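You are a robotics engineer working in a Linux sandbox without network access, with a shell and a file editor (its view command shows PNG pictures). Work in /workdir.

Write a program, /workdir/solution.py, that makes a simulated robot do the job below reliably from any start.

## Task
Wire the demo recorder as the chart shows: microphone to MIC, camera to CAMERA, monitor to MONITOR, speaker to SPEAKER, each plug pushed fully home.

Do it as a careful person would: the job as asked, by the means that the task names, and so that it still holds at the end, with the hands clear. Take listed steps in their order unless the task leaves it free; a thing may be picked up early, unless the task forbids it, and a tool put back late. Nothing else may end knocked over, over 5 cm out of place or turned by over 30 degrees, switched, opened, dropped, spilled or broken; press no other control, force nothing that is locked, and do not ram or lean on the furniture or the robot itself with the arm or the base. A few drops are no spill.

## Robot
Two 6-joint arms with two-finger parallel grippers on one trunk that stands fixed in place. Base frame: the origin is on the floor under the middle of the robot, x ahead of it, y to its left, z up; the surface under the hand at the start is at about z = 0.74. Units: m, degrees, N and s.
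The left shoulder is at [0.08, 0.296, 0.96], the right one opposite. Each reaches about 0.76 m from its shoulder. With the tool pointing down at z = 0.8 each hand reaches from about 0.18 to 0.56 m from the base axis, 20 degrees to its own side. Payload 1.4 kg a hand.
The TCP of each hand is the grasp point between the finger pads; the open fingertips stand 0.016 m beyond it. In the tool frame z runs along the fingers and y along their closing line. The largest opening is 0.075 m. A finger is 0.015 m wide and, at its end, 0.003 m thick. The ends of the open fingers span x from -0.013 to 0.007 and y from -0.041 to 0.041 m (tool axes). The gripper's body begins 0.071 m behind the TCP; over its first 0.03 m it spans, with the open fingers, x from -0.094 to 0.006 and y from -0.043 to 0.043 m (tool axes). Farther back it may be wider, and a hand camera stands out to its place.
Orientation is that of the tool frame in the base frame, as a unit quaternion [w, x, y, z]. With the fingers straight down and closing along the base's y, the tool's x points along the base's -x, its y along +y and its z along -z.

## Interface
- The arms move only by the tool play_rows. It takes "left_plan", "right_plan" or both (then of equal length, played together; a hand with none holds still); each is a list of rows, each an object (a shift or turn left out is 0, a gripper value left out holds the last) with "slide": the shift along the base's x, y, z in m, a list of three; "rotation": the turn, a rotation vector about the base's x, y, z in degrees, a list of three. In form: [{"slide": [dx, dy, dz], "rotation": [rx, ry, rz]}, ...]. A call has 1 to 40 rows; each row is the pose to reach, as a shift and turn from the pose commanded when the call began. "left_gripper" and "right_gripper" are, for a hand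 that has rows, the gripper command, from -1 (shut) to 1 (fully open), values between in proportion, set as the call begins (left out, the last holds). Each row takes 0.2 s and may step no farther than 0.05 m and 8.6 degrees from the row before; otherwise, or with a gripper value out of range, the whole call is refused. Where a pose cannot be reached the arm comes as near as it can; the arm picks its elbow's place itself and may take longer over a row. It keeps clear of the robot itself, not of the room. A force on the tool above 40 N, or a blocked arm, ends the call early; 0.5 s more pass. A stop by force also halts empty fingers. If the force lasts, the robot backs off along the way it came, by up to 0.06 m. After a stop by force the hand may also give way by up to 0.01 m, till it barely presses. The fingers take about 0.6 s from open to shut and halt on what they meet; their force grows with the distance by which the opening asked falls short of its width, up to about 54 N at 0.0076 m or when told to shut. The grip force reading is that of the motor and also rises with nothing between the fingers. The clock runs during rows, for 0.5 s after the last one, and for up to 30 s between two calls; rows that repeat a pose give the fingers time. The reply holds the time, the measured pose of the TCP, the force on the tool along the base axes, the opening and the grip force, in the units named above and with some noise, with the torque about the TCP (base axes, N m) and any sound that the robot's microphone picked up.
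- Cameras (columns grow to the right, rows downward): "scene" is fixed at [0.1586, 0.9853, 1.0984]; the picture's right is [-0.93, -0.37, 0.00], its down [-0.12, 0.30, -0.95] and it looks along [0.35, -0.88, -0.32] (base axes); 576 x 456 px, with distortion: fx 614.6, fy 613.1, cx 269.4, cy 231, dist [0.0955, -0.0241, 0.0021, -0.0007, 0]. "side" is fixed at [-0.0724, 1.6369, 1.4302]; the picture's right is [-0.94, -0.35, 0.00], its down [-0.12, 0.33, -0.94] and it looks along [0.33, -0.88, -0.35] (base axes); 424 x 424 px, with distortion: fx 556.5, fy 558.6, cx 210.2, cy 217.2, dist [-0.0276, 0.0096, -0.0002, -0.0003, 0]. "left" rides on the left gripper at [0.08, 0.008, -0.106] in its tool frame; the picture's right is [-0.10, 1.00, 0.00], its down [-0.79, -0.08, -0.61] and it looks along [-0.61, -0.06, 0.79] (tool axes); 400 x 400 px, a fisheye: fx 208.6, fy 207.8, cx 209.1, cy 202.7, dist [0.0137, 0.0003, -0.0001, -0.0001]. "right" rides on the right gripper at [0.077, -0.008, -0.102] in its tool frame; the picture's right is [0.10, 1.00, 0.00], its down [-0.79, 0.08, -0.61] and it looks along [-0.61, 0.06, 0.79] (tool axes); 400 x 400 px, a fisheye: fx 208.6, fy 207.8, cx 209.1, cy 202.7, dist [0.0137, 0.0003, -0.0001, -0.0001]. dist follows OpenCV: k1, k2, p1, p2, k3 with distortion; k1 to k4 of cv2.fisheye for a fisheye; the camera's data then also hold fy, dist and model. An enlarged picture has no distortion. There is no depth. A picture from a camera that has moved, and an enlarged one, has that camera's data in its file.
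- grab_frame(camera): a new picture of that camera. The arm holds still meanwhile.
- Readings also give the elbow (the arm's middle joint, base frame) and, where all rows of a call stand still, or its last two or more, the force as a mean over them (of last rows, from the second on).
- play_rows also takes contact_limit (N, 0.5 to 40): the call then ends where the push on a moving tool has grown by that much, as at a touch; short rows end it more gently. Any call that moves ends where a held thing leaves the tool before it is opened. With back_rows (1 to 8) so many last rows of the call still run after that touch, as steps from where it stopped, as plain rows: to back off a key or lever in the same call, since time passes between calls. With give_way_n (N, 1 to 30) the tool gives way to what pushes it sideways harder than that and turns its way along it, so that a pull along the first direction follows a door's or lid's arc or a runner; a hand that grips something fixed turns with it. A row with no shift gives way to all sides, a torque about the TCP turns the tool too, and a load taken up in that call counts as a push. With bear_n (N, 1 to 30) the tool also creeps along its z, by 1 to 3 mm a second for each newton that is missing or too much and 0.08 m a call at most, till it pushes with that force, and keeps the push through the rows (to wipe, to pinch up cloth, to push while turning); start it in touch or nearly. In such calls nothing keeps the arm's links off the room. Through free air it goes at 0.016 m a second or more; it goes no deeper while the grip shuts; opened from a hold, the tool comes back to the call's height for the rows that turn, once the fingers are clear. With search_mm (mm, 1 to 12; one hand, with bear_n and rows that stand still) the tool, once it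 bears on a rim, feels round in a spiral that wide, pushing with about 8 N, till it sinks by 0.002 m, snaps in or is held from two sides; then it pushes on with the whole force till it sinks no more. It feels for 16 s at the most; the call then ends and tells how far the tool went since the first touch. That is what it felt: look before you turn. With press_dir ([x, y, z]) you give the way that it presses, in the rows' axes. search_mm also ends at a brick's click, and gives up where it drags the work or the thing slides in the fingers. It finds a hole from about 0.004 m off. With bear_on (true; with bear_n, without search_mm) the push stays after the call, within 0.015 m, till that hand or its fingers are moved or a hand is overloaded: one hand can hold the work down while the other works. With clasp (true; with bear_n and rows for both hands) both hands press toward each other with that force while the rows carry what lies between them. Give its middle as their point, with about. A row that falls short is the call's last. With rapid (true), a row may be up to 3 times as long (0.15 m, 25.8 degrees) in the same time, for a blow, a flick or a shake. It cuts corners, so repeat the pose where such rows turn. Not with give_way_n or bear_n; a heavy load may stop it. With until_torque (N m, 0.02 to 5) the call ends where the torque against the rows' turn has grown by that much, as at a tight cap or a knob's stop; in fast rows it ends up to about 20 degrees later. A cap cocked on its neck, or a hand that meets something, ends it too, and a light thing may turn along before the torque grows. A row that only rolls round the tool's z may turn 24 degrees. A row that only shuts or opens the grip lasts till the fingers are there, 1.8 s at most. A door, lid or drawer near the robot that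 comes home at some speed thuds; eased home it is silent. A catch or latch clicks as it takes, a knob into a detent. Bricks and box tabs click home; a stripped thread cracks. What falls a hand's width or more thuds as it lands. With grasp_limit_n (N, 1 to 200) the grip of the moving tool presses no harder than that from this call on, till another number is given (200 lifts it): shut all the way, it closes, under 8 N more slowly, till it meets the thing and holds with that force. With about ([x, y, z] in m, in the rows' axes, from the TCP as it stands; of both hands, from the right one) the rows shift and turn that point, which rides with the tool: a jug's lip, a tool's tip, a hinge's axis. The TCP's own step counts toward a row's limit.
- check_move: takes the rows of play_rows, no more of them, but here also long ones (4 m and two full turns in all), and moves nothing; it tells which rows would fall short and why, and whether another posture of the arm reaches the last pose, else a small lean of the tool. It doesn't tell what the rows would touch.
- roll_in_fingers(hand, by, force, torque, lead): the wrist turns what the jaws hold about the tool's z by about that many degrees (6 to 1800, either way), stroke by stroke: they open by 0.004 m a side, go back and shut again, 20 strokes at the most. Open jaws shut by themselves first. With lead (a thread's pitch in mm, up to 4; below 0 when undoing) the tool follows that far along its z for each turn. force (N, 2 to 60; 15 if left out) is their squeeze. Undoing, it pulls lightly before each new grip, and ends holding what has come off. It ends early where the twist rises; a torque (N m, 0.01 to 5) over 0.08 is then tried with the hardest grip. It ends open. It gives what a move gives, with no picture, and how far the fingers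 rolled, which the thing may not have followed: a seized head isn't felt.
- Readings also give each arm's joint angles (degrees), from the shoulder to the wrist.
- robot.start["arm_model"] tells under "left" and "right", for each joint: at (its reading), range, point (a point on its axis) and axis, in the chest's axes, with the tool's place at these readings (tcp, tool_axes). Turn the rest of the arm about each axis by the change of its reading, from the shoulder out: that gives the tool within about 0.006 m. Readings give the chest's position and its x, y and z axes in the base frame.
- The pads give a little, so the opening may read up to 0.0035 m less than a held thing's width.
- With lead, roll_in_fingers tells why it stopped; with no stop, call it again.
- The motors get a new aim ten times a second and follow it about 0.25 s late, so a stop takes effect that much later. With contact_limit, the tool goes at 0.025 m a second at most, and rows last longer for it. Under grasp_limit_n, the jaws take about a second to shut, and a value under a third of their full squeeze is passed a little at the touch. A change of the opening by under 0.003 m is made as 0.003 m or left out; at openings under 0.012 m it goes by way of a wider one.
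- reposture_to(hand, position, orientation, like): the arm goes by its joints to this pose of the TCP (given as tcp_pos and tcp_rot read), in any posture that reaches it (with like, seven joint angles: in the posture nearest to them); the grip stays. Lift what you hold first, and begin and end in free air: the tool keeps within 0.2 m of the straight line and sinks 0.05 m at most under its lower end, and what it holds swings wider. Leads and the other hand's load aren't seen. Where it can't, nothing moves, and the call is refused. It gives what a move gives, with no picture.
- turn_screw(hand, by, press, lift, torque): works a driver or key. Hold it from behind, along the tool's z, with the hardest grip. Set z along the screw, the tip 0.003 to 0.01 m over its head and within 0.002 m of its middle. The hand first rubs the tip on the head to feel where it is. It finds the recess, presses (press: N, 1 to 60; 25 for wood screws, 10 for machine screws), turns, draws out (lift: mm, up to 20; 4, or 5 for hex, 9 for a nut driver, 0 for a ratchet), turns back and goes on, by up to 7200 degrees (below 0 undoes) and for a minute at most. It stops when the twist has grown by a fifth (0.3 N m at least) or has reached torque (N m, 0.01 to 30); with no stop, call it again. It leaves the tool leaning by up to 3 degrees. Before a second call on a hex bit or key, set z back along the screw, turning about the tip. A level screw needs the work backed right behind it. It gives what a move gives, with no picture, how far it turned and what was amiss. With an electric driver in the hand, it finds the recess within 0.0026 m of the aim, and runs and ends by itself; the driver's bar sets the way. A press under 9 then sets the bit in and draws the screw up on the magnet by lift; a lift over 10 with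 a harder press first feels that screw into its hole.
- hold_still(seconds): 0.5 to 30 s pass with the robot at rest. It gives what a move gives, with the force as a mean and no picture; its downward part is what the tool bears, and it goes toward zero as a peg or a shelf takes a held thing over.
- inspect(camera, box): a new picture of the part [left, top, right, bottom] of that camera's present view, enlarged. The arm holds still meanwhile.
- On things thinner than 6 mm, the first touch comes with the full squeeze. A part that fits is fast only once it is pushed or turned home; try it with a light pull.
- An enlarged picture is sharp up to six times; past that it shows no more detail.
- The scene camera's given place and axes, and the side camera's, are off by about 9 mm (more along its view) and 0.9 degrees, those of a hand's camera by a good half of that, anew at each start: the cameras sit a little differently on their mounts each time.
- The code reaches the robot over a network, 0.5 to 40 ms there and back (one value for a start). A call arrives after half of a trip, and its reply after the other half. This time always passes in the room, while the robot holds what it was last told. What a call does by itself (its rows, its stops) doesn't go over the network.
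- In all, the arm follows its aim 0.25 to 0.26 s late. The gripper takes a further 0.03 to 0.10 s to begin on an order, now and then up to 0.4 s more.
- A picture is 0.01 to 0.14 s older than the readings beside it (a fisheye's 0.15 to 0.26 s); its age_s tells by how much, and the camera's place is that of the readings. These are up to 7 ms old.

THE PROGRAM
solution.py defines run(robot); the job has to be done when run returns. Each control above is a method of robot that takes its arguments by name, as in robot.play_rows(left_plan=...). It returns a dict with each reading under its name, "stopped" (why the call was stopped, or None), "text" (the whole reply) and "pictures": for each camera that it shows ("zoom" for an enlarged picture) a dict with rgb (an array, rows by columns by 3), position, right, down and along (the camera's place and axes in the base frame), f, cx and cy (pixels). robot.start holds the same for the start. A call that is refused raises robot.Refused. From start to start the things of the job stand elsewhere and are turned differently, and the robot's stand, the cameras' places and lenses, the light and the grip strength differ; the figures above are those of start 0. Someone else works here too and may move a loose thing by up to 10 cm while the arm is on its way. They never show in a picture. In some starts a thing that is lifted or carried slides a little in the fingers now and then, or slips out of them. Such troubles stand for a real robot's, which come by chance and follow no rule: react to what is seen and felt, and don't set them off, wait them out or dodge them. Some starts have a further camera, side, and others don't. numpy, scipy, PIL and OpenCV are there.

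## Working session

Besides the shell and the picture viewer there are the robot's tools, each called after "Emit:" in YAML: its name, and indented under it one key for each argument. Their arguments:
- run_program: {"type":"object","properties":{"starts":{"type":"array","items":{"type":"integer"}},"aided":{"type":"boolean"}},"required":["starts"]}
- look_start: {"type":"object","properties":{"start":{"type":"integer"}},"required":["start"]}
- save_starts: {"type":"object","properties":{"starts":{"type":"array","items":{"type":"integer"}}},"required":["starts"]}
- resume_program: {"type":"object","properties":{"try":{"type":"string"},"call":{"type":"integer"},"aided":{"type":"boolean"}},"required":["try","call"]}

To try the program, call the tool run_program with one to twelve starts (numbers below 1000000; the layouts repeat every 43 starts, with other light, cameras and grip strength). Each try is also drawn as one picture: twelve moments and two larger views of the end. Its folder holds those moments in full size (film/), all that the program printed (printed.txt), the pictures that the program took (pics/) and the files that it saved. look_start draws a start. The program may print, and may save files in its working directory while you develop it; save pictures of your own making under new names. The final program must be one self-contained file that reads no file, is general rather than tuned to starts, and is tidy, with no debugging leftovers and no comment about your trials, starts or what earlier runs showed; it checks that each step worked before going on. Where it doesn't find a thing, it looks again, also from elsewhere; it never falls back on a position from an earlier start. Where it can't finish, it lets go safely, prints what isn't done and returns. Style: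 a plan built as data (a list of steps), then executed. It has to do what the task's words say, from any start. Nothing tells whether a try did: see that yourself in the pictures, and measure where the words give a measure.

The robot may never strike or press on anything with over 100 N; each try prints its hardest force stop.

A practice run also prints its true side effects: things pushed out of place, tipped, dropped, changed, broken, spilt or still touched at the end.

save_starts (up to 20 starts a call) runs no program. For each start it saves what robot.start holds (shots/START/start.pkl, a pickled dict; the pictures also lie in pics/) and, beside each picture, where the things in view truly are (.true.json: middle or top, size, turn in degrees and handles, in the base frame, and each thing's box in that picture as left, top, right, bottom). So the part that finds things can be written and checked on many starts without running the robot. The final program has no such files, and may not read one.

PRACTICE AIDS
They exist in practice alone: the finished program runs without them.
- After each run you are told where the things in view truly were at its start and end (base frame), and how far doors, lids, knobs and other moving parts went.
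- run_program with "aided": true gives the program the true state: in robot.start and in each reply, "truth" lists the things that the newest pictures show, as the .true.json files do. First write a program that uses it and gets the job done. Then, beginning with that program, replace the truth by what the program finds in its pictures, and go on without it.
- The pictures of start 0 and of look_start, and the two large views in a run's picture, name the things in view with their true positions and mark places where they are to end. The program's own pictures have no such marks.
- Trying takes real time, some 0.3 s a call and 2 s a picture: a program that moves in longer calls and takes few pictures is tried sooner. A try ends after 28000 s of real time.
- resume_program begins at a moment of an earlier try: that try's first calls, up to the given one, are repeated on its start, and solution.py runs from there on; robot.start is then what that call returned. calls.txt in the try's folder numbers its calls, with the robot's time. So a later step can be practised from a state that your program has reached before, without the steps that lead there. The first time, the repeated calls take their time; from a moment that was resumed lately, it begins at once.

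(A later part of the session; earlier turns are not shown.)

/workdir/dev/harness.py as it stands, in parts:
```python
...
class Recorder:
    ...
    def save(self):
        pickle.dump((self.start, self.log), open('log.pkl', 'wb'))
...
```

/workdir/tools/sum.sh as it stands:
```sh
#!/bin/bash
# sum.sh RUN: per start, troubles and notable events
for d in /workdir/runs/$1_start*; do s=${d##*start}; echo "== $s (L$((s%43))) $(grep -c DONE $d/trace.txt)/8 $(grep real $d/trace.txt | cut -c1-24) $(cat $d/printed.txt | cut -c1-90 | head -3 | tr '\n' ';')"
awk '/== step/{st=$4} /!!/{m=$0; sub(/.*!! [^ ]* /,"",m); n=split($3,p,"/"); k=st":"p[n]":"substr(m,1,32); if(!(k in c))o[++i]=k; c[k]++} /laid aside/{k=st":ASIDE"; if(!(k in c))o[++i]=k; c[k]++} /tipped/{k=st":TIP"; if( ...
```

Emit:
run_program:
  starts: [143,145,146,147,149,151,152,154,159,164,166,170]

```text
start 143: the program ran to its end; ended at 811 s after 570 calls; force stops 0; side effects: none; picture: runs/048_start143/film.png
truly, at the start (base frame, m): red microphone lead middle [0.474, 0.505, 0.744]; red microphone plug middle [0.344, 0.436, 0.747], turned 108.0 degrees; red microphone plug middle [0.618, 0.526, 0.747], turned -72.0 degrees; grey video lead middle [0.562, 0.46, 0.743]; grey video plug middle [0.43, 0.43, 0.746], turned 92.0 degrees; grey video plug middle [0.697, 0.438, 0.746], turned -88.0 degrees; black video lead middle [0.562, -0.39, 0.743]; black video plug middle [0.427, -0.406, 0.746], turned 108.0 degrees; black video plug middle [0.681, -0.325, 0.746], turned -72.0 degrees; green speaker lead middle [0.578, -0.286, 0.743]; green speaker plug middle [0.441, -0.265, 0.746], turned 92.0 degrees; green speaker plug middle [0.713, -0.257, 0.746], turned -88.0 degrees
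truly, at the end (base frame, m): red microphone lead middle [0.369, 0.252, 0.766]; red microphone plug middle [0.444, 0.169, 0.78], turned -90.0 degrees; red microphone plug middle [0.444, 0.34, 0.78], turned -90.0 degrees; grey video lead middle [0.36, 0.181, 0.768]; grey video plug middle [0.433, 0.114, 0.78], turned -91.0 degrees; grey video plug middle [0.433, 0.251, 0.781], turned -90.0 degrees; black video lead middle [0.361, -0.01, 0.765]; black video plug middle [0.433, 0.057, 0.78], turned -89.0 degrees; black video plug middle [0.433, -0.081, 0.78], turned -90.0 degrees; green speaker lead middle [0.369, -0.085, 0.768]; green speaker plug middle [0.436, 0.001, 0.78], turned -89.0 degrees; green speaker plug middle [0.435, -0.175, 0.78], turned -90.0 degrees; mixing palette middle [0.654, -0.721, 0.929], turned -89.0 degrees

start 145: the program ran to its end; ended at 760 s after 561 calls; force stops 0; side effects: none; picture: runs/048_start145/film.png
truly, at the start (base frame, m): red microphone lead middle [0.498, 0.364, 0.744]; red microphone plug middle [0.36, 0.315, 0.747], turned 99.0 degrees; red microphone plug middle [0.644, 0.362, 0.747], turned -81.0 degrees; grey video lead middle [0.533, 0.522, 0.743]; grey video plug middle [0.398, 0.527, 0.746], turned 77.0 degrees; grey video plug middle [0.658, 0.468, 0.746], turned -103.0 degrees; black video lead middle [0.628, -0.444, 0.743]; black video plug middle [0.493, -0.427, 0.746], turned 93.0 degrees; black video plug middle [0.76, -0.412, 0.746], turned -87.0 degrees; green speaker lead middle [0.621, -0.386, 0.743]; green speaker plug middle [0.486, -0.354, 0.746], turned 87.0 degrees; green speaker plug middle [0.758, -0.367, 0.746], turned -93.0 degrees
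truly, at the end (base frame, m): red microphone lead middle [0.42, 0.202, 0.764]; red microphone plug middle [0.494, 0.119, 0.78], turned -90.0 degrees; red microphone plug middle [0.494, 0.29, 0.78], turned -90.0 degrees; grey video lead middle [0.411, 0.13, 0.765]; grey video plug middle [0.483, 0.063, 0.78], turned -91.0 degrees; grey video plug middle [0.483, 0.201, 0.78], turned -90.0 degrees; black video lead middle [0.412, -0.06, 0.765]; black video plug middle [0.483, 0.006, 0.78], turned -89.0 degrees; black video plug middle [0.483, -0.131, 0.78], turned -90.0 degrees; green speaker lead middle [0.42, -0.135, 0.767]; green speaker plug middle [0.486, -0.049, 0.78], turned -89.0 degrees; green speaker plug middle [0.486, -0.225, 0.78], turned -89.0 degrees

start 146: the program ran to its end; ended at 802 s after 588 calls; force stops 0; side effects: none; picture: runs/048_start146/film.png
truly, at the start (base frame, m): red microphone lead middle [0.504, 0.447, 0.744]; red microphone plug middle [0.358, 0.432, 0.747], turned 86.0 degrees; red microphone plug middle [0.646, 0.411, 0.747], turned -94.0 degrees; grey video lead middle [0.625, 0.54, 0.743]; grey video plug middle [0.49, 0.555, 0.746], turned 73.0 degrees; grey video plug middle [0.746, 0.477, 0.746], turned -107.0 degrees; black video lead middle [0.659, -0.366, 0.743]; black video plug middle [0.525, -0.387, 0.746], turned 110.0 degrees; black video plug middle [0.776, -0.297, 0.746], turned -70.0 degrees; green speaker lead middle [0.554, -0.259, 0.743]; green speaker plug middle [0.424, -0.212, 0.746], turned 81.0 degrees; green speaker plug middle [0.693, -0.256, 0.746], turned -99.0 degrees
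truly, at the end (base frame, m): red microphone lead middle [0.419, 0.252, 0.765]; red microphone plug middle [0.494, 0.169, 0.78], turned -90.0 degrees; red microphone plug middle [0.494, 0.34, 0.78], turned -90.0 degrees; grey video lead middle [0.41, 0.18, 0.768]; grey video plug middle [0.483, 0.113, 0.78], turned -91.0 degrees; grey video plug middle [0.483, 0.251, 0.781], turned -90.0 degrees; black video lead middle [0.411, -0.009, 0.766]; black video plug middle [0.483, 0.057, 0.78], turned -89.0 degrees; black video plug middle [0.483, -0.081, 0.78], turned -91.0 degrees; green speaker lead middle [0.419, -0.085, 0.769]; green speaker plug middle [0.486, 0.001, 0.78], turned -90.0 degrees; green speaker plug middle [0.486, -0.175, 0.78], turned -90.0 degrees

start 147: the program ran to its end; ended at 842 s after 623 calls; force stops 0; side effects: none; picture: runs/048_start147/film.png
truly, at the start (base frame, m): red microphone lead middle [0.485, 0.447, 0.744]; red microphone plug middle [0.343, 0.413, 0.747], turned 93.0 degrees; red microphone plug middle [0.63, 0.429, 0.747], turned -87.0 degrees; grey video lead middle [0.566, 0.381, 0.743]; grey video plug middle [0.432, 0.364, 0.746], turned 86.0 degrees; grey video plug middle [0.698, 0.346, 0.746], turned -94.0 degrees; black video lead middle [0.568, -0.331, 0.744]; black video plug middle [0.439, -0.29, 0.746], turned 83.0 degrees; black video plug middle [0.704, -0.321, 0.746], turned -97.0 degrees; green speaker lead middle [0.426, -0.279, 0.743]; green speaker plug middle [0.31, -0.205, 0.746], turned 68.0 degrees; green speaker plug middle [0.562, -0.307, 0.746], turned -112.0 degrees
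truly, at the end (base frame, m): red microphone lead middle [0.369, 0.202, 0.764]; red microphone plug middle [0.444, 0.119, 0.78], turned -90.0 degrees; red microphone plug middle [0.444, 0.29, 0.78], turned -90.0 degrees; grey video lead middle [0.36, 0.13, 0.767]; grey video plug middle [0.433, 0.063, 0.78], turned -91.0 degrees; grey video plug middle [0.433, 0.201, 0.781], turned -90.0 degrees; black video lead middle [0.361, -0.059, 0.765]; black video plug middle [0.433, 0.007, 0.78], turned -89.0 degrees; black video plug middle [0.433, -0.131, 0.78], turned -90.0 degrees; green speaker lead middle [0.369, -0.135, 0.769]; green speaker plug middle [0.436, -0.049, 0.78], turned -89.0 degrees; green speaker plug middle [0.436, -0.225, 0.78], turned -90.0 degrees

start 149: the program ran to its end; ended at 814 s after 599 calls; force stops 0; side effects: none; picture: runs/048_start149/film.png
truly, at the start (base frame, m): red microphone lead middle [0.488, 0.296, 0.744]; red microphone plug middle [0.363, 0.221, 0.747], turned 111.0 degrees; red microphone plug middle [0.632, 0.324, 0.747], turned -69.0 degrees; grey video lead middle [0.554, 0.38, 0.743]; grey video plug middle [0.435, 0.314, 0.746], turned 109.0 degrees; grey video plug middle [0.689, 0.398, 0.746], turned -71.0 degrees; black video lead middle [0.561, -0.494, 0.743]; black video plug middle [0.434, -0.444, 0.746], turned 79.0 degrees; black video plug middle [0.697, -0.494, 0.746], turned -101.0 degrees; green speaker lead middle [0.429, -0.353, 0.743]; green speaker plug middle [0.31, -0.282, 0.746], turned 70.0 degrees; green speaker plug middle [0.565, -0.377, 0.746], turned -110.0 degrees
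truly, at the end (base frame, m): red microphone lead middle [0.369, 0.152, 0.765]; red microphone plug middle [0.444, 0.069, 0.78], turned -90.0 degrees; red microphone plug middle [0.444, 0.24, 0.78], turned -90.0 degrees; grey video lead middle [0.36, 0.08, 0.767]; grey video plug middle [0.433, 0.013, 0.78], turned -91.0 degrees; grey video plug middle [0.433, 0.151, 0.78], turned -90.0 degrees; black video lead middle [0.363, -0.11, 0.763]; black video plug middle [0.433, -0.044, 0.78], turned -89.0 degrees; black video plug middle [0.433, -0.181, 0.78], turned -90.0 degrees; green speaker lead middle [0.37, -0.185, 0.767]; green speaker plug middle [0.436, -0.099, 0.78], turned -89.0 degrees; green speaker plug middle [0.436, -0.275, 0.78], turned -89.0 degrees

start 151: the program ran to its end; ended at 964 s after 688 calls; force stops 0; side effects: none; picture: runs/048_start151/film.png
truly, at the start (base frame, m): red microphone lead middle [0.535, 0.367, 0.745]; red microphone plug middle [0.395, 0.321, 0.747], turned 98.0 degrees; red microphone plug middle [0.681, 0.361, 0.747], turned -82.0 degrees; grey video lead middle [0.478, 0.368, 0.743]; grey video plug middle [0.345, 0.396, 0.746], turned 67.0 degrees; grey video plug middle [0.591, 0.293, 0.746], turned -113.0 degrees; black video lead middle [0.601, -0.456, 0.749]; black video plug middle [0.465, -0.461, 0.746], turned 102.0 degrees; black video plug middle [0.726, -0.405, 0.746], turned -78.0 degrees; green speaker lead middle [0.517, -0.439, 0.743]; green speaker plug middle [0.395, -0.374, 0.746], turned 73.0 degrees; green speaker plug middle [0.655, -0.455, 0.746], turned -107.0 degrees
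truly, at the end (base frame, m): red microphone lead middle [0.37, 0.152, 0.763]; red microphone plug middle [0.444, 0.069, 0.78], turned -90.0 degrees; red microphone plug middle [0.444, 0.24, 0.78], turned -90.0 degrees; grey video lead middle [0.363, 0.08, 0.763]; grey video plug middle [0.433, 0.013, 0.78], turned -91.0 degrees; grey video plug middle [0.433, 0.151, 0.781], turned -90.0 degrees; black video lead middle [0.36, -0.109, 0.767]; black video plug middle [0.433, -0.043, 0.78], turned -89.0 degrees; black video plug middle [0.433, -0.181, 0.78], turned -91.0 degrees; green speaker lead middle [0.368, -0.185, 0.771]; green speaker plug middle [0.436, -0.099, 0.78], turned -89.0 degrees; green speaker plug middle [0.436, -0.275, 0.78], turned -90.0 degrees

start 152: the program ran to its end; ended at 848 s after 603 calls; force stops 0; side effects: none; picture: runs/048_start152/film.png
truly, at the start (base frame, m): red microphone lead middle [0.643, 0.354, 0.744]; red microphone plug middle [0.5, 0.32, 0.747], turned 94.0 degrees; red microphone plug middle [0.788, 0.337, 0.747], turned -86.0 degrees; grey video lead middle [0.516, 0.376, 0.744]; grey video plug middle [0.385, 0.34, 0.746], turned 94.0 degrees; grey video plug middle [0.651, 0.361, 0.746], turned -86.0 degrees; black video lead middle [0.591, -0.55, 0.743]; black video plug middle [0.458, -0.526, 0.746], turned 90.0 degrees; black video plug middle [0.725, -0.524, 0.746], turned -90.0 degrees; green speaker lead middle [0.572, -0.374, 0.743]; green speaker plug middle [0.435, -0.387, 0.746], turned 106.0 degrees; green speaker plug middle [0.696, -0.312, 0.746], turned -74.0 degrees
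truly, at the end (base frame, m): red microphone lead middle [0.42, 0.102, 0.763]; red microphone plug middle [0.493, 0.019, 0.78], turned -90.0 degrees; red microphone plug middle [0.494, 0.19, 0.78], turned -90.0 degrees; grey video lead middle [0.413, 0.03, 0.763]; grey video plug middle [0.483, -0.036, 0.78], turned -91.0 degrees; grey video plug middle [0.483, 0.101, 0.781], turned -90.0 degrees; black video lead middle [0.411, -0.159, 0.766]; black video plug middle [0.483, -0.094, 0.78], turned -89.0 degrees; black video plug middle [0.483, -0.231, 0.781], turned -91.0 degrees; green speaker lead middle [0.419, -0.235, 0.769]; green speaker plug middle [0.486, -0.149, 0.78], turned -89.0 degrees; green speaker plug middle [0.486, -0.325, 0.781], turned -90.0 degrees

start 154: the program ran to its end; ended at 904 s after 658 calls; force stops 1, the hardest at 40 N; side effects: none; picture: runs/048_start154/film.png
truly, at the start (base frame, m): red microphone lead middle [0.635, 0.416, 0.745]; red microphone plug middle [0.49, 0.417, 0.747], turned 80.0 degrees; red microphone plug middle [0.769, 0.361, 0.747], turned -101.0 degrees; grey video lead middle [0.612, 0.417, 0.744]; grey video plug middle [0.491, 0.35, 0.746], turned 110.0 degrees; grey video plug middle [0.746, 0.446, 0.747], turned -62.0 degrees; black video lead middle [0.599, -0.345, 0.743]; black video plug middle [0.474, -0.292, 0.746], turned 78.0 degrees; black video plug middle [0.735, -0.349, 0.746], turned -102.0 degrees; green speaker lead middle [0.522, -0.298, 0.748]; green speaker plug middle [0.387, -0.274, 0.746], turned 90.0 degrees; green speaker plug middle [0.659, -0.274, 0.746], turned -90.0 degrees
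truly, at the end (base frame, m): red microphone lead middle [0.419, 0.202, 0.766]; red microphone plug middle [0.494, 0.119, 0.78], turned -90.0 degrees; red microphone plug middle [0.494, 0.29, 0.78], turned -90.0 degrees; grey video lead middle [0.41, 0.13, 0.769]; grey video plug middle [0.483, 0.063, 0.78], turned -91.0 degrees; grey video plug middle [0.483, 0.201, 0.78], turned -90.0 degrees; black video lead middle [0.411, -0.06, 0.765]; black video plug middle [0.483, 0.006, 0.78], turned -89.0 degrees; black video plug middle [0.483, -0.131, 0.78], turned -90.0 degrees; green speaker lead middle [0.42, -0.134, 0.768]; green speaker plug middle [0.486, -0.049, 0.78], turned -89.0 degrees; green speaker plug middle [0.486, -0.225, 0.78], turned -90.0 degrees

start 159: the program ran to its end; ended at 824 s after 599 calls; force stops 0; side effects: none; picture: runs/048_start159/film.png
truly, at the start (base frame, m): red microphone lead middle [0.536, 0.461, 0.744]; red microphone plug middle [0.413, 0.386, 0.747], turned 115.0 degrees; red microphone plug middle [0.678, 0.483, 0.747], turned -67.0 degrees; grey video lead middle [0.594, 0.468, 0.745]; grey video plug middle [0.46, 0.481, 0.746], turned 69.0 degrees; grey video plug middle [0.717, 0.41, 0.746], turned -104.0 degrees; black video lead middle [0.585, -0.34, 0.743]; black video plug middle [0.45, -0.327, 0.746], turned 95.0 degrees; black video plug middle [0.716, -0.302, 0.746], turned -85.0 degrees; green speaker lead middle [0.458, -0.39, 0.743]; green speaker plug middle [0.34, -0.318, 0.746], turned 69.0 degrees; green speaker plug middle [0.594, -0.414, 0.746], turned -111.0 degrees
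truly, at the end (base frame, m): red microphone lead middle [0.37, 0.202, 0.762]; red microphone plug middle [0.444, 0.119, 0.78], turned -90.0 degrees; red microphone plug middle [0.444, 0.29, 0.78], turned -90.0 degrees; grey video lead middle [0.363, 0.131, 0.762]; grey video plug middle [0.433, 0.064, 0.78], turned -92.0 degrees; grey video plug middle [0.433, 0.201, 0.781], turned -90.0 degrees; black video lead middle [0.361, -0.06, 0.765]; black video plug middle [0.433, 0.006, 0.78], turned -89.0 degrees; black video plug middle [0.433, -0.131, 0.78], turned -90.0 degrees; green speaker lead middle [0.369, -0.135, 0.768]; green speaker plug middle [0.436, -0.049, 0.78], turned -89.0 degrees; green speaker plug middle [0.436, -0.225, 0.78], turned -89.0 degrees

start 164: the program ran to its end; ended at 841 s after 606 calls; force stops 0; side effects: none; picture: runs/048_start164/film.png
truly, at the start (base frame, m): red microphone lead middle [0.528, 0.467, 0.744]; red microphone plug middle [0.384, 0.441, 0.747], turned 90.0 degrees; red microphone plug middle [0.672, 0.441, 0.747], turned -90.0 degrees; grey video lead middle [0.544, 0.566, 0.743]; grey video plug middle [0.409, 0.582, 0.746], turned 72.0 degrees; grey video plug middle [0.663, 0.5, 0.746], turned -108.0 degrees; black video lead middle [0.486, -0.4, 0.743]; black video plug middle [0.35, -0.405, 0.746], turned 103.0 degrees; black video plug middle [0.61, -0.345, 0.746], turned -77.0 degrees; green speaker lead middle [0.517, -0.133, 0.767]; green speaker plug middle [0.382, -0.144, 0.746], turned 96.0 degrees; green speaker plug middle [0.652, -0.116, 0.746], turned -84.0 degrees
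truly, at the end (base frame, m): red microphone lead middle [0.369, 0.252, 0.765]; red microphone plug middle [0.444, 0.169, 0.78], turned -90.0 degrees; red microphone plug middle [0.444, 0.34, 0.78], turned -90.0 degrees; grey video lead middle [0.36, 0.18, 0.767]; grey video plug middle [0.433, 0.113, 0.78], turned -91.0 degrees; grey video plug middle [0.433, 0.251, 0.781], turned -90.0 degrees; black video lead middle [0.36, -0.009, 0.768]; black video plug middle [0.433, 0.057, 0.78], turned -89.0 degrees; black video plug middle [0.433, -0.081, 0.78], turned -90.0 degrees; green speaker lead middle [0.37, -0.083, 0.777]; green speaker plug middle [0.436, 0.001, 0.78], turned 88.0 degrees; green speaker plug middle [0.436, -0.175, 0.78], turned -78.0 degrees

start 166: the program ran to its end; ended at 861 s after 601 calls; force stops 0; side effects: none; picture: runs/048_start166/film.png
truly, at the start (base frame, m): red microphone lead middle [0.591, 0.556, 0.744]; red microphone plug middle [0.446, 0.541, 0.747], turned 86.0 degrees; red microphone plug middle [0.731, 0.517, 0.747], turned -96.0 degrees; grey video lead middle [0.469, 0.523, 0.75]; grey video plug middle [0.362, 0.44, 0.746], turned 117.0 degrees; grey video plug middle [0.6, 0.561, 0.746], turned -63.0 degrees; black video lead middle [0.493, -0.321, 0.743]; black video plug middle [0.358, -0.329, 0.746], turned 104.0 degrees; black video plug middle [0.616, -0.263, 0.746], turned -76.0 degrees; green speaker lead middle [0.47, -0.258, 0.743]; green speaker plug middle [0.333, -0.247, 0.746], turned 96.0 degrees; green speaker plug middle [0.603, -0.219, 0.746], turned -84.0 degrees
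truly, at the end (base frame, m): red microphone lead middle [0.37, 0.302, 0.762]; red microphone plug middle [0.444, 0.219, 0.78], turned -90.0 degrees; red microphone plug middle [0.444, 0.39, 0.78], turned -90.0 degrees; grey video lead middle [0.363, 0.23, 0.762]; grey video plug middle [0.433, 0.163, 0.78], turned -91.0 degrees; grey video plug middle [0.433, 0.301, 0.78], turned -90.0 degrees; black video lead middle [0.362, 0.041, 0.765]; black video plug middle [0.433, 0.107, 0.78], turned -89.0 degrees; black video plug middle [0.433, -0.031, 0.78], turned -91.0 degrees; green speaker lead middle [0.37, -0.035, 0.768]; green speaker plug middle [0.436, 0.051, 0.78], turned -89.0 degrees; green speaker plug middle [0.436, -0.125, 0.78], turned -90.0 degrees

start 170: the program ran to its end; ended at 836 s after 604 calls; force stops 2, the hardest at 40 N; side effects: none; picture: runs/048_start170/film.png
truly, at the start (base frame, m): red microphone lead middle [0.468, 0.405, 0.744]; red microphone plug middle [0.331, 0.353, 0.747], turned 101.0 degrees; red microphone plug middle [0.614, 0.407, 0.747], turned -79.0 degrees; grey video lead middle [0.428, 0.514, 0.743]; grey video plug middle [0.295, 0.484, 0.746], turned 92.0 degrees; grey video plug middle [0.562, 0.492, 0.746], turned -88.0 degrees; black video lead middle [0.599, -0.356, 0.743]; black video plug middle [0.47, -0.311, 0.746], turned 82.0 degrees; black video plug middle [0.734, -0.351, 0.746], turned -99.0 degrees; green speaker lead middle [0.448, -0.309, 0.743]; green speaker plug middle [0.313, -0.278, 0.746], turned 88.0 degrees; green speaker plug middle [0.585, -0.289, 0.746], turned -92.0 degrees
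truly, at the end (base frame, m): red microphone lead middle [0.369, 0.202, 0.765]; red microphone plug middle [0.444, 0.119, 0.78], turned -90.0 degrees; red microphone plug middle [0.444, 0.29, 0.78], turned -90.0 degrees; grey video lead middle [0.36, 0.13, 0.767]; grey video plug middle [0.433, 0.064, 0.78], turned -91.0 degrees; grey video plug middle [0.433, 0.201, 0.78], turned -90.0 degrees; black video lead middle [0.361, -0.059, 0.765]; black video plug middle [0.433, 0.007, 0.78], turned -90.0 degrees; black video plug middle [0.433, -0.131, 0.78], turned -91.0 degrees; green speaker lead middle [0.37, -0.135, 0.768]; green speaker plug middle [0.436, -0.049, 0.78], turned -89.0 degrees; green speaker plug middle [0.436, -0.225, 0.78], turned -90.0 degrees
```

```bash
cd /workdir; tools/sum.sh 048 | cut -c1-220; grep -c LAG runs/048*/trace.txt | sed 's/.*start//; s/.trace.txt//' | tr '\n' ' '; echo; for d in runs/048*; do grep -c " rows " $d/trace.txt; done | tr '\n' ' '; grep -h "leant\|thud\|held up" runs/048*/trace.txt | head
```

```text
== 143 (L14) 8/8  570 real 899 s cpu 44 s 
camera:push:the left arm was stopped: stoppe; monitor:turn; 
== 145 (L16) 8/8  561 real 850 s cpu 44 s 
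== 146 (L17) 8/8  588 real 899 s cpu 47 s 
monitor:turn; 
== 147 (L18) 8/8  623 real 946 s cpu 51 s 
MONITOR:ASIDE; speaker:turn; speaker:push:the right arm was stopped: stopp; 
== 149 (L20) 8/8  599 real 930 s cpu 49 s 
MIC:ASIDE; 
== 151 (L22) 8/8  688 real 1074 s cpu 55  
MIC:ASIDE; CAMERA:see_hold:the plug has slid in the fingers; camera:turn; MONITOR:ASIDE; 
== 152 (L23) 8/8  603 real 950 s cpu 50 s 
MIC:ASIDE; camera:turn; monitor:push:the right arm was stopped: stopp; 
== 154 (L25) 8/8  658 real 1011 s cpu 53  
MIC:ASIDE; microphone:push:the left arm was stopped: stoppe x2; MONITOR:ASIDE; SPEAKER:push:the right arm was stopped: stopp x4; 
== 159 (L30) 8/8  599 real 935 s cpu 47 s 
MIC:ASIDE; microphone:push:the left arm was stopped: stoppe x3; 
== 164 (L35) 8/8  606 real 941 s cpu 49 s 
monitor:turn; SPEAKER:ASIDE; 
== 166 (L37) 8/8  601 real 958 s cpu 52 s 
MIC:ASIDE; monitor:turn; 
== 170 (L41) 8/8  604 real 932 s cpu 48 s 
MONITOR:ASIDE; SPEAKER:push:the right arm was stopped: stopp x4; 
143:0 145:0 146:0 147:0 149:0 151:0 152:2 154:1 159:0 164:0 166:0 170:1 
2 2 1 1 1 1 1 1 1 1 2 1 
```

```bash
cd /workdir; ls runs/048_start164/film | tail -4; python3 - <<'E'
from PIL import Image
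im=Image.open('/workdir/runs/048_start164/film.png'); print(im.size)
w,h=im.size
im.crop((0,int(h*0.55),w,h)).resize((1100,int(1100*h*0.45/w))).save('/workdir/out/m1.png')
E
```

```text
08_493s.png
09_677s.png
10_752s.png
11_841s.png
(1280, 1000)
```

View /workdir/out/m1.png

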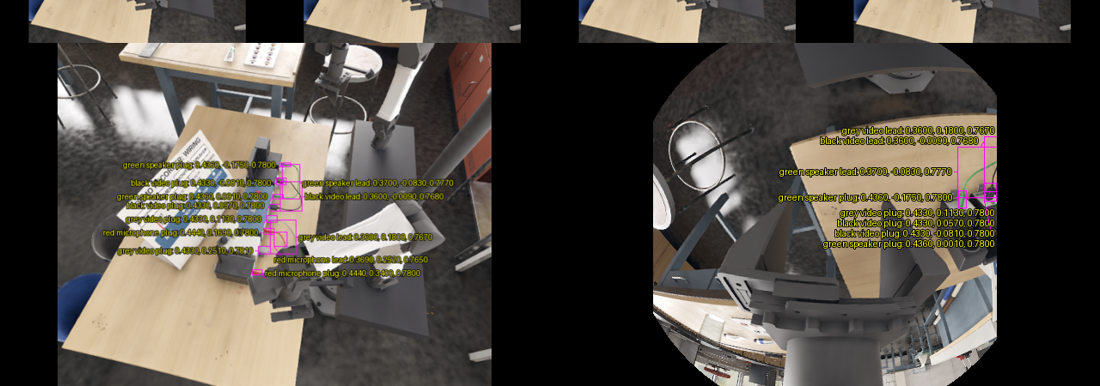

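Emit:
run_program:
  starts: [96,58,139,144,168]

```text
start 96: the program ran to its end; ended at 995 s after 842 calls; force stops 3, the hardest at 42 N; side effects: none; picture: runs/049_start96/film.png
truly, at the start (base frame, m): red microphone lead middle [0.179, 0.596, 0.744]; red microphone plug middle [0.102, 0.471, 0.747], turned 138.0 degrees; red microphone plug middle [0.294, 0.686, 0.747], turned -42.0 degrees; grey video lead middle [0.153, 0.69, 0.743]; grey video plug middle [0.115, 0.559, 0.746], turned 153.0 degrees; grey video plug middle [0.236, 0.797, 0.746], turned -27.0 degrees; black video lead middle [0.734, 0.09, 0.743]; black video plug middle [0.628, 0.004, 0.746], turned 140.0 degrees; black video plug middle [0.8, 0.208, 0.746], turned -40.0 degrees; green speaker lead middle [0.703, 0.133, 0.743]; green speaker plug middle [0.603, 0.037, 0.746], turned 145.0 degrees; green speaker plug middle [0.76, 0.259, 0.746], turned -35.0 degrees
truly, at the end (base frame, m): red microphone lead middle [0.202, 0.411, 0.778]; red microphone plug middle [0.179, 0.519, 0.78], turned -46.0 degrees; red microphone plug middle [0.301, 0.398, 0.78], turned -45.0 degrees; grey video lead middle [0.232, 0.35, 0.762]; grey video plug middle [0.235, 0.449, 0.78], turned -46.0 degrees; grey video plug middle [0.333, 0.351, 0.78], turned -45.0 degrees; black video lead middle [0.367, 0.214, 0.768]; black video plug middle [0.372, 0.311, 0.78], turned -45.0 degrees; black video plug middle [0.469, 0.214, 0.78], turned -46.0 degrees; green speaker lead middle [0.426, 0.166, 0.769]; green speaker plug middle [0.414, 0.273, 0.78], turned -45.0 degrees; green speaker plug middle [0.538, 0.149, 0.78], turned -45.0 degrees; wiring chart middle [0.545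, 0.56, 0.873], turned -42.0 degrees

start 58: the program ran to its end; ended at 1071 s after 919 calls; force stops 3, the hardest at 40 N; side effects: none; picture: runs/049_start58/film.png
truly, at the start (base frame, m): red microphone lead middle [0.147, 0.609, 0.744]; red microphone plug middle [0.068, 0.486, 0.747], turned 137.0 degrees; red microphone plug middle [0.263, 0.698, 0.747], turned -43.0 degrees; grey video lead middle [0.064, 0.653, 0.743]; grey video plug middle [0.001, 0.533, 0.746], turned 142.0 degrees; grey video plug middle [0.167, 0.742, 0.746], turned -38.0 degrees; black video lead middle [0.69, 0.042, 0.744]; black video plug middle [0.593, -0.054, 0.746], turned 145.0 degrees; black video plug middle [0.745, 0.166, 0.746], turned -34.0 degrees; green speaker lead middle [0.739, 0.164, 0.743]; green speaker plug middle [0.661, 0.05, 0.746], turned 156.0 degrees; green speaker plug middle [0.771, 0.299, 0.746], turned -24.0 degrees
truly, at the end (base frame, m): red microphone lead middle [0.205, 0.432, 0.78]; red microphone plug middle [0.179, 0.519, 0.78], turned -46.0 degrees; red microphone plug middle [0.299, 0.397, 0.78], turned -45.0 degrees; grey video lead middle [0.233, 0.35, 0.762]; grey video plug middle [0.235, 0.449, 0.78], turned -46.0 degrees; grey video plug middle [0.332, 0.351, 0.781], turned -45.0 degrees; black video lead middle [0.37, 0.214, 0.764]; black video plug middle [0.372, 0.311, 0.78], turned -44.0 degrees; black video plug middle [0.47, 0.214, 0.781], turned -45.0 degrees; green speaker lead middle [0.427, 0.166, 0.767]; green speaker plug middle [0.414, 0.273, 0.78], turned -44.0 degrees; green speaker plug middle [0.538, 0.149, 0.78], turned -45.0 degrees

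start 139: the program ran to its end; ended at 1706 s after 1443 calls; force stops 0; side effects: dr grey lead a on the floor; dr grey lead b on the floor; picture: runs/049_start139/film.png
truly, at the start (base frame, m): red microphone lead middle [0.179, 0.596, 0.744]; red microphone plug middle [0.102, 0.471, 0.747], turned 138.0 degrees; red microphone plug middle [0.294, 0.686, 0.747], turned -42.0 degrees; grey video lead middle [0.153, 0.69, 0.743]; grey video plug middle [0.115, 0.559, 0.746], turned 153.0 degrees; grey video plug middle [0.236, 0.797, 0.746], turned -27.0 degrees; black video lead middle [0.734, 0.09, 0.743]; black video plug middle [0.628, 0.004, 0.746], turned 140.0 degrees; black video plug middle [0.8, 0.208, 0.746], turned -40.0 degrees; green speaker lead middle [0.703, 0.133, 0.743]; green speaker plug middle [0.603, 0.037, 0.746], turned 145.0 degrees; green speaker plug middle [0.76, 0.259, 0.746], turned -35.0 degrees
truly, at the end (base frame, m): red microphone lead middle [0.221, 0.44, 0.811]; red microphone plug middle [0.179, 0.518, 0.78], turned -45.0 degrees; red microphone plug middle [0.301, 0.398, 0.78], turned -44.0 degrees; grey video lead middle [0.285, 0.144, 0.009]; grey video plug middle [0.177, 0.204, 0.009], turned -135.0 degrees; grey video plug middle [0.409, 0.178, 0.006], turned 98.0 degrees; black video lead middle [0.388, 0.207, 0.764]; black video plug middle [0.47, 0.213, 0.781], turned -45.0 degrees; black video plug middle [0.373, 0.311, 0.78], turned -44.0 degrees; green speaker lead middle [0.426, 0.165, 0.771]; green speaker plug middle [0.414, 0.273, 0.78], turned -44.0 degrees; green speaker plug middle [0.538, 0.149, 0.78], turned -45.0 degrees; wiring chart middle [0.545, 0.56, 0.873],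 turned -42.0 degrees

start 144: the program ran to its end; ended at 1242 s after 960 calls; force stops 1, the hardest at 40 N; side effects: none; picture: runs/049_start144/film.png
truly, at the start (base frame, m): red microphone lead middle [0.147, 0.609, 0.744]; red microphone plug middle [0.068, 0.486, 0.747], turned 137.0 degrees; red microphone plug middle [0.263, 0.698, 0.747], turned -43.0 degrees; grey video lead middle [0.064, 0.653, 0.743]; grey video plug middle [0.001, 0.533, 0.746], turned 142.0 degrees; grey video plug middle [0.167, 0.742, 0.746], turned -38.0 degrees; black video lead middle [0.69, 0.042, 0.744]; black video plug middle [0.593, -0.054, 0.746], turned 145.0 degrees; black video plug middle [0.745, 0.166, 0.746], turned -34.0 degrees; green speaker lead middle [0.739, 0.164, 0.743]; green speaker plug middle [0.661, 0.05, 0.746], turned 156.0 degrees; green speaker plug middle [0.771, 0.299, 0.746], turned -24.0 degrees
truly, at the end (base frame, m): red microphone lead middle [0.214, 0.434, 0.795]; red microphone plug middle [0.18, 0.519, 0.78], turned -45.0 degrees; red microphone plug middle [0.3, 0.398, 0.78], turned -45.0 degrees; grey video lead middle [0.232, 0.35, 0.762]; grey video plug middle [0.235, 0.449, 0.78], turned -46.0 degrees; black video lead middle [0.369, 0.214, 0.764]; black video plug middle [0.372, 0.311, 0.78], turned -45.0 degrees; black video plug middle [0.47, 0.214, 0.78], turned -45.0 degrees; green speaker lead middle [0.761, 0.146, 0.743]; green speaker plug middle [0.7, 0.022, 0.746], turned 160.0 degrees; green speaker plug middle [0.769, 0.285, 0.746], turned -15.0 degrees

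start 168: the program ran to its end; ended at 1023 s after 839 calls; force stops 1, the hardest at 40 N; side effects: none; picture: runs/049_start168/film.png
truly, at the start (base frame, m): red microphone lead middle [0.244, 0.53, 0.767]; red microphone plug middle [0.125, 0.451, 0.747], turned 127.0 degrees; red microphone plug middle [0.355, 0.625, 0.747], turned -53.0 degrees; grey video lead middle [0.04, 0.695, 0.743]; grey video plug middle [-0.007, 0.568, 0.746], turned 149.0 degrees; grey video plug middle [0.131, 0.796, 0.746], turned -31.0 degrees; black video lead middle [0.681, 0.03, 0.743]; black video plug middle [0.577, -0.058, 0.746], turned 141.0 degrees; black video plug middle [0.745, 0.15, 0.746], turned -39.0 degrees; green speaker lead middle [0.651, 0.115, 0.743]; green speaker plug middle [0.523, 0.061, 0.746], turned 124.0 degrees; green speaker plug middle [0.75, 0.211, 0.746], turned -56.0 degrees
truly, at the end (base frame, m): red microphone lead middle [0.187, 0.409, 0.763]; red microphone plug middle [0.179, 0.519, 0.78], turned 137.0 degrees; red microphone plug middle [0.3, 0.398, 0.78], turned 135.0 degrees; grey video lead middle [0.232, 0.35, 0.762]; grey video plug middle [0.235, 0.449, 0.78], turned -46.0 degrees; grey video plug middle [0.333, 0.351, 0.78], turned -44.0 degrees; black video lead middle [0.368, 0.213, 0.768]; black video plug middle [0.372, 0.311, 0.78], turned -45.0 degrees; black video plug middle [0.47, 0.214, 0.78], turned -45.0 degrees; green speaker lead middle [0.426, 0.166, 0.769]; green speaker plug middle [0.414, 0.274, 0.78], turned -45.0 degrees; green speaker plug middle [0.538, 0.149, 0.78], turned -45.0 degrees
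```

```bash
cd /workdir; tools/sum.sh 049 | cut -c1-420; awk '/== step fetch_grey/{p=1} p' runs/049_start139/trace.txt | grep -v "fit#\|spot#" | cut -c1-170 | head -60
```

```text
== 139 (L10) 6/8 1443 real 2153 s cpu 158 
TRACEBACK
TRACEBACK
MIC:turn_round:there is no room to lay the plug; camera:see_hold:the plug has slid in the fingers; camera:turn x2; camera:push:the left arm fell short x2; camera:measure_hold:the plug has slid in the fingers; camera:THUD; camera:take:the fingers did not get the plug x3; camera:find_plug:no loose grey plug was found x4; camera:go:the way is not free x4; CAMERA:carry_out:the lead's other plug is not in; fetch_black:cal
== 144 (L15) 6/8  960 real 1500 s cpu 256 
TRACEBACK
TRACEBACK
microphone:push:the left arm was stopped: stoppe; SPEAKER:take:the fingers did not get the plug x5; SPEAKER:take:something lies under the fingers x4; SPEAKER:turn_round:the green plug is out of reach x5; speaker:carry_out:the lead's other plug is not in; 
== 168 (L39) 8/8  839 real 1283 s cpu 68  
MIC:push:the left arm was stopped: stoppe x3; MONITOR:turn; SPEAKER:turn; 
== 58 (L15) 8/8  919 real 1419 s cpu 70  
MIC:push:the left arm was stopped: stoppe x4; camera:push:the left arm was stopped: stoppe x5; SPEAKER:turn; 
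== 96 (L10) 8/8  842 real 1305 s cpu 62  
microphone:push:the left arm was stopped: stoppe x5; SPEAKER:turn; 
 343 == step fetch_grey
 348  plug (-36.7 355.0 5.6 | -173.6 -1.2 0.1)
 355  took at (-36.7 355.0 4.4 | 6.4 24.0 -0.0) w 20.1
 372  laid out (-83.9 -9.1 63.8 | -112.1 23.7 0.2)
 377  plug (-81.1 -10.0 5.8 | 75.6 2.3 -0.4)
 377 FETCHED fetch_grey
 377 == step camera
 380  plug (-81.1 -9.9 5.7 | 75.4 2.3 -0.6)
 388  use Hold(pitch=-20, pinch=0.013, short=0, roll=0) room 12.3
 398  took at (-84.1 -21.5 4.8 | 61.4 20.0 0.0) w 20.3
 400  hold (13.1 -0.2 8.4 | 0.4 -20.8 -0.3)
 418   touch (1.6 166.7 50.0 | -0.1 0.5 0.1) F 4 f [-6. -5.  1.] w 20.1 from [-3.3 -0.8  0. ]
 419  hold (11.3 -0.1 9.0 | 0.3 -20.5 -0.3)
 434   touch (-0.0 165.0 40.5 | -0.4 0.1 0.0) F 4 f [-7. -8.  1.] w 20.1 from [-5.5  0.1 -1.3]
 436   enter (0.0 164.9 40.5 | -0.3 0.2 -0.5) F 4 f [-4. -5. -0.] w 20.1
 451   touch (0.1 165.7 40.1 | -0.0 0.4 -0.3) F 4 f [-6. -7.  2.] w 20.1 from [-4.3 -0.7 -0.5]
 453   enter (1.9 165.1 39.4 | -0.1 -0.0 -0.1) F 4 f [-2. -4.  1.] w 20.1
 455   press_home (0.5 166.1 40.1 | -0.1 -0.0 0.0) F 4 f [-6. -8.  0.] w 20.1
 457   press_home (0.8 166.4 40.1 | -0.1 0.4 0.0) F 7 f [-8. -9. -1.] w 20.1
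 459   press_home (0.9 166.4 40.0 | -0.1 0.2 0.1) F 11 f [-11. -10.  -2.] w 20.1
 461   press_home (1.2 166.2 40.3 | -0.1 0.4 -0.0) F 15 f [-14. -12.  -1.] w 20.1
 462 !! carry_out/connect/insert/press_home the plug stood on the socket's rim
 472  hold (11.2 -0.2 9.0 | -0.1 -19.9 -0.0)
 489   touch (1.8 164.8 49.1 | -0.3 0.9 -0.4) F 4 f [-6. -6.  0.] w 19.9 from [-3.1  0.8 -0.1]
 490 !! carry_out/connect/insert/measure_hold/see_hold the plug has slid in the fingers
 490  recover w 19.9
 516  laid out (-67.9 -31.9 68.0 | 66.4 28.0 -4.9)
 525  plug (-63.7 -12.2 5.6 | 94.6 2.5 0.4)
 533  use Hold(pitch=-20, pinch=0.013, short=0, roll=0) room 11.5
 539  took at (-63.7 -12.2 4.4 | -85.4 24.0 0.0) w 20.3
 543  laid (-95.3 -11.2 64.7 | -130.6 23.5 0.1)
 547  plug (-86.0 -4.9 5.4 | 76.8 4.0 0.6)
 555  use Hold(pitch=-20, pinch=0.013, short=0, roll=0) room 12.6
 566  took at (-88.8 -16.5 4.8 | 62.8 20.0 0.0) w 20.4
 568  hold (12.0 -0.1 7.0 | -0.8 -19.9 -0.3)
 585   touch (2.8 165.3 49.9 | -0.3 0.2 -0.0) F 4 f [-6. -7.  0.] w 20.3 from [-4.5 -0.3  0.1]
 586  hold (8.7 0.0 8.3 | -1.2 -18.5 -0.5)
 600   touch (-0.3 164.9 39.6 | -0.5 0.5 -0.0) F 4 f [-6. -6.  1.] w 20.3 from [-6.2 -0.2 -1.5]
 602   enter (0.6 164.6 41.0 | -0.5 -0.2 0.1) F 4 f [-4. -3.  3.] w 20.1
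 616   touch (-1.9 166.5 40.3 | -0.6 0.8 0.0) F 4 f [-7. -9.  3.] w 20.1 from [-4.5  0.3 -0.7]
 618   enter (0.3 165.9 42.4 | 0.5 -0.2 -0.0) F 4 f [-2. -4.  5.] w 20.1
 632   touch (-2.6 166.0 39.8 | -0.7 1.0 0.2) F 4 f [-8. -8.  3.] w 19.9 from [-4.4  0.6 -1. ]
 633    [play_rows] left hand out of reach, approached as far as the arm can: row 16 (row 16: the arm would meet the robot's body; short by 0.004 m and 0.0 degrees)
 633 !! carry_out/connect/insert/enter/push the left arm fell short
 634   enter (0.2 165.3 43.1 | 0.7 -0.4 0.1) 
 649   touch (0.6 165.7 41.7 | -0.2 0.3 -0.1) F 4 f [-6. -8.  1.] w 19.9 from [-3.9 -0.2 -0.2]
 650    [play_rows] left hand out of reach, approached as far as the arm can: row 16 (row 16: the arm would meet the robot's body; short by 0.005 m and 0.0 degrees)
 650 !! carry_out/connect/insert/enter/push the left arm fell short
 651   enter (0.8 165.6 41.6 | 0.4 -0.2 0.5) 
 665   touch (2.2 165.1 41.1 | -1.0 0.0 -0.0) F 4 f [-5. -6.  2.] w 19.9 from [-4.   0.1 -0.6]
 667   press_home (1.9 165.3 41.3 | -0.6 0.0 -0.1) F 4 f [-6. -8.  3.] w 19.9
 669   press_home (0.7 166.1 41.8 | -0.1 -0.0 0.0) F 7 f [-8. -8. -0.] w 19.9
 671   press_home (0.5 166.3 42.0 | 0.1 -0.1 0.0) F 11 f [-13. -11.  -1.] w 19.9
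 673   press_home (0.9 166.1 41.8 | -0.1 -0.1 -0.1) F 15 f [-14. -15.  -1.] w 19.9
 674 !! carry_out/connect/insert/press_home the plug stood on the socket's rim
 685  hold (8.1 -0.2 8.2 | -0.7 -18.3 -0.1)
 685 !! carry_out/connect/insert/measure_hold the plug has slid in the fingers
 685  recover w 19.9
 694    [play_rows] heard: thud, thud
 705   LAG survey/look_down/travel/drive [ 0.   1.4 -2.9  1.3  0.2  0.4] [ 6.5 -2.9  0.6]
```

```bash
cd /workdir; awk '/== step camera/{p=1} p' runs/049_start139/trace.txt | grep "fit#" | grep see_hold | head -12 | cut -c1-150; cat dev/v.py | head -30; ls runs/049_start139/pics | grep png | tr '\n' ' ' | cut -c1-100
```

```text
 400   fit#75 see_hold (-83.9 54.1 57.1 | 0.6 21.0 0.2) q 0.90 rel (2.2 -0.2 2.2 | 0.4 -0.8 -0.2)
 419   fit#76 see_hold (-84.8 54.2 58.8 | 0.5 21.3 0.1) q 0.90 rel (0.1 0.1 1.2 | -0.1 0.3 -0.1)
 472   fit#77 see_hold (-87.2 55.5 58.2 | -0.0 22.4 0.3) q 0.93 rel (-0.1 -0.0 -0.0 | -0.4 0.6 0.1)
 490   fit#78 see_hold (-88.2 55.6 60.1 | -0.2 23.0 0.3) q 0.90 rel (0.1 0.1 1.4 | -0.2 0.6 0.1)
 568   fit#104 see_hold (-85.4 54.6 56.5 | -0.8 21.6 -0.8) q 0.90 rel (0.6 -0.1 1.3 | -0.8 0.1 -0.6)
 586   fit#105 see_hold (-87.0 54.8 59.6 | -1.3 23.0 -1.2) q 0.90 rel (0.1 0.1 2.3 | -0.4 1.4 -0.3)
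 685   fit#106 see_hold (-89.8 53.9 59.3 | -0.9 23.6 -1.0) q 0.90 rel (-0.6 -0.2 0.2 | 0.6 0.2 0.5)
 981   fit#243 see_hold (-92.3 -55.5 52.6 | -0.5 27.7 -0.8) q 0.97 rel (2.2 0.0 -1.4 | 0.0 -2.3 0.5)
 989   fit#244 see_hold (-93.9 -55.3 54.9 | -0.6 27.7 -0.8) q 0.95 rel (0.2 0.2 1.2 | -0.1 -0.0 0.1)
1085   fit#285 see_hold (-96.3 -191.9 54.8 | 0.7 36.1 0.2) q 0.93 rel (-1.7 -0.2 -2.0 | 0.1 5.7 -0.8)
1093   fit#286 see_hold (-99.6 -191.7 59.5 | 0.1 37.0 -0.4) q 0.90 rel (0.2 0.3 1.8 | -0.5 0.9 -0.2)
1101   fit#287 see_hold (-99.5 -191.6 59.4 | -0.1 36.9 -0.6) q 0.90 rel (0.1 0.0 -0.0 | -0.1 -0.2 -0.1)
# v.py run [tags or indices...] : montage of kept pictures with fitted plugs
from k import *
L={'red':RED,'grey':GREY,'black':BLACK,'green':GREEN}
K=load(sys.argv[1]); sel=sys.argv[4:]; ims=[]; lab=[]
def want(i,k):
    for s in sel:
        if '-' in s and s[0].isdigit():
            a,b=s.split('-')
            if int(a)<=i<=int(b): return True
        elif s==k['tag'] or s==str(i): return True
    return not sel
for i,k in enumerate(K):
    if not want(i,k): continue
    im=bgr(k['v'])
    if k.get('P') is not None:
        o=draw_plug(im.copy(),k['v'],L[k['lead']],k['P']); im=cv2.addWeighted(im,0.5,o,0.5,0)
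    ims.append(cv2.resize(im,None,fx=400/im.shape[1],fy=400/im.shape[1],interpolation=cv2.INTER_AREA) if k['tag'] in('scene','side') else im[::-1,::-1]); lab.append(f"{i} {k['tag']}")
montage(ims,int(sys.argv[2]),'/workdir/out/m1.png',float(sys.argv[3]),lab); print(len(K),len(ims))
000_left.png 000_right.png 000_scene.png 000_side.png 028_left.png 031_left.png 033_left.png 034_zoo
```

```bash
cd /workdir; python3 dev/v.py 049_start139 3 1.0 75 76 105; ls runs/049_start139/pics/*.png | sed 's/.*\///' | awk -F_ '$1>400 && $1<700' | tr '\n' ' '
```

```text
418 3
408_scene.png 411_left.png 412_zoom.png 414_left.png 415_zoom.png 429_left.png 430_zoom.png 436_zoom.png 448_left.png 452_left.png 454_left.png 465_left.png 469_left.png 471_left.png 473_left.png 482_left.png 486_left.png 488_left.png 491_left.png 493_left.png 495_left.png 497_left.png 499_left.png 510_zoom.png 521_left.png 525_left.png 527_left.png 530_left.png 557_scene.png 564_left.png 565_zoom.png 575_left.png 576_zoom.png 587_left.png 588_zoom.png 602_left.png 603_zoom.png 610_zoom.png 621_left.png 625_left.png 627_left.png 636_left.png 640_left.png 642_left.png 644_left.png 653_left.png 657_left.png 659_left.png 661_left.png 669_left.png 673_left.png 675_left.png 677_left.png 686_left.png 691_left.png 693_left.png 695_left.png 
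```

View /workdir/out/m1.png

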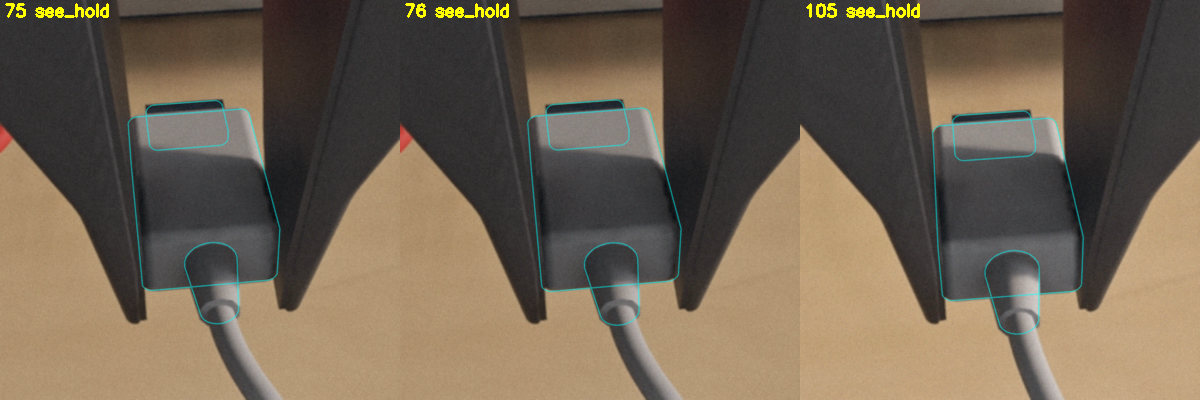

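```bash
cd /workdir; python3 - <<'E'
from PIL import Image
fs=['/workdir/runs/049_start139/pics/%s_left.png'%n for n in ('454','471','499')]
ims=[Image.open(f).convert('RGB').rotate(180).crop((20,110,380,400)).resize((540,435),Image.LANCZOS) for f in fs]
m=Image.new('RGB',(540*3,435))
for k,i in enumerate(ims): m.paste(i,(540*k,0))
m.save('/workdir/out/m1.png')
E
```

```text
(no output)
```

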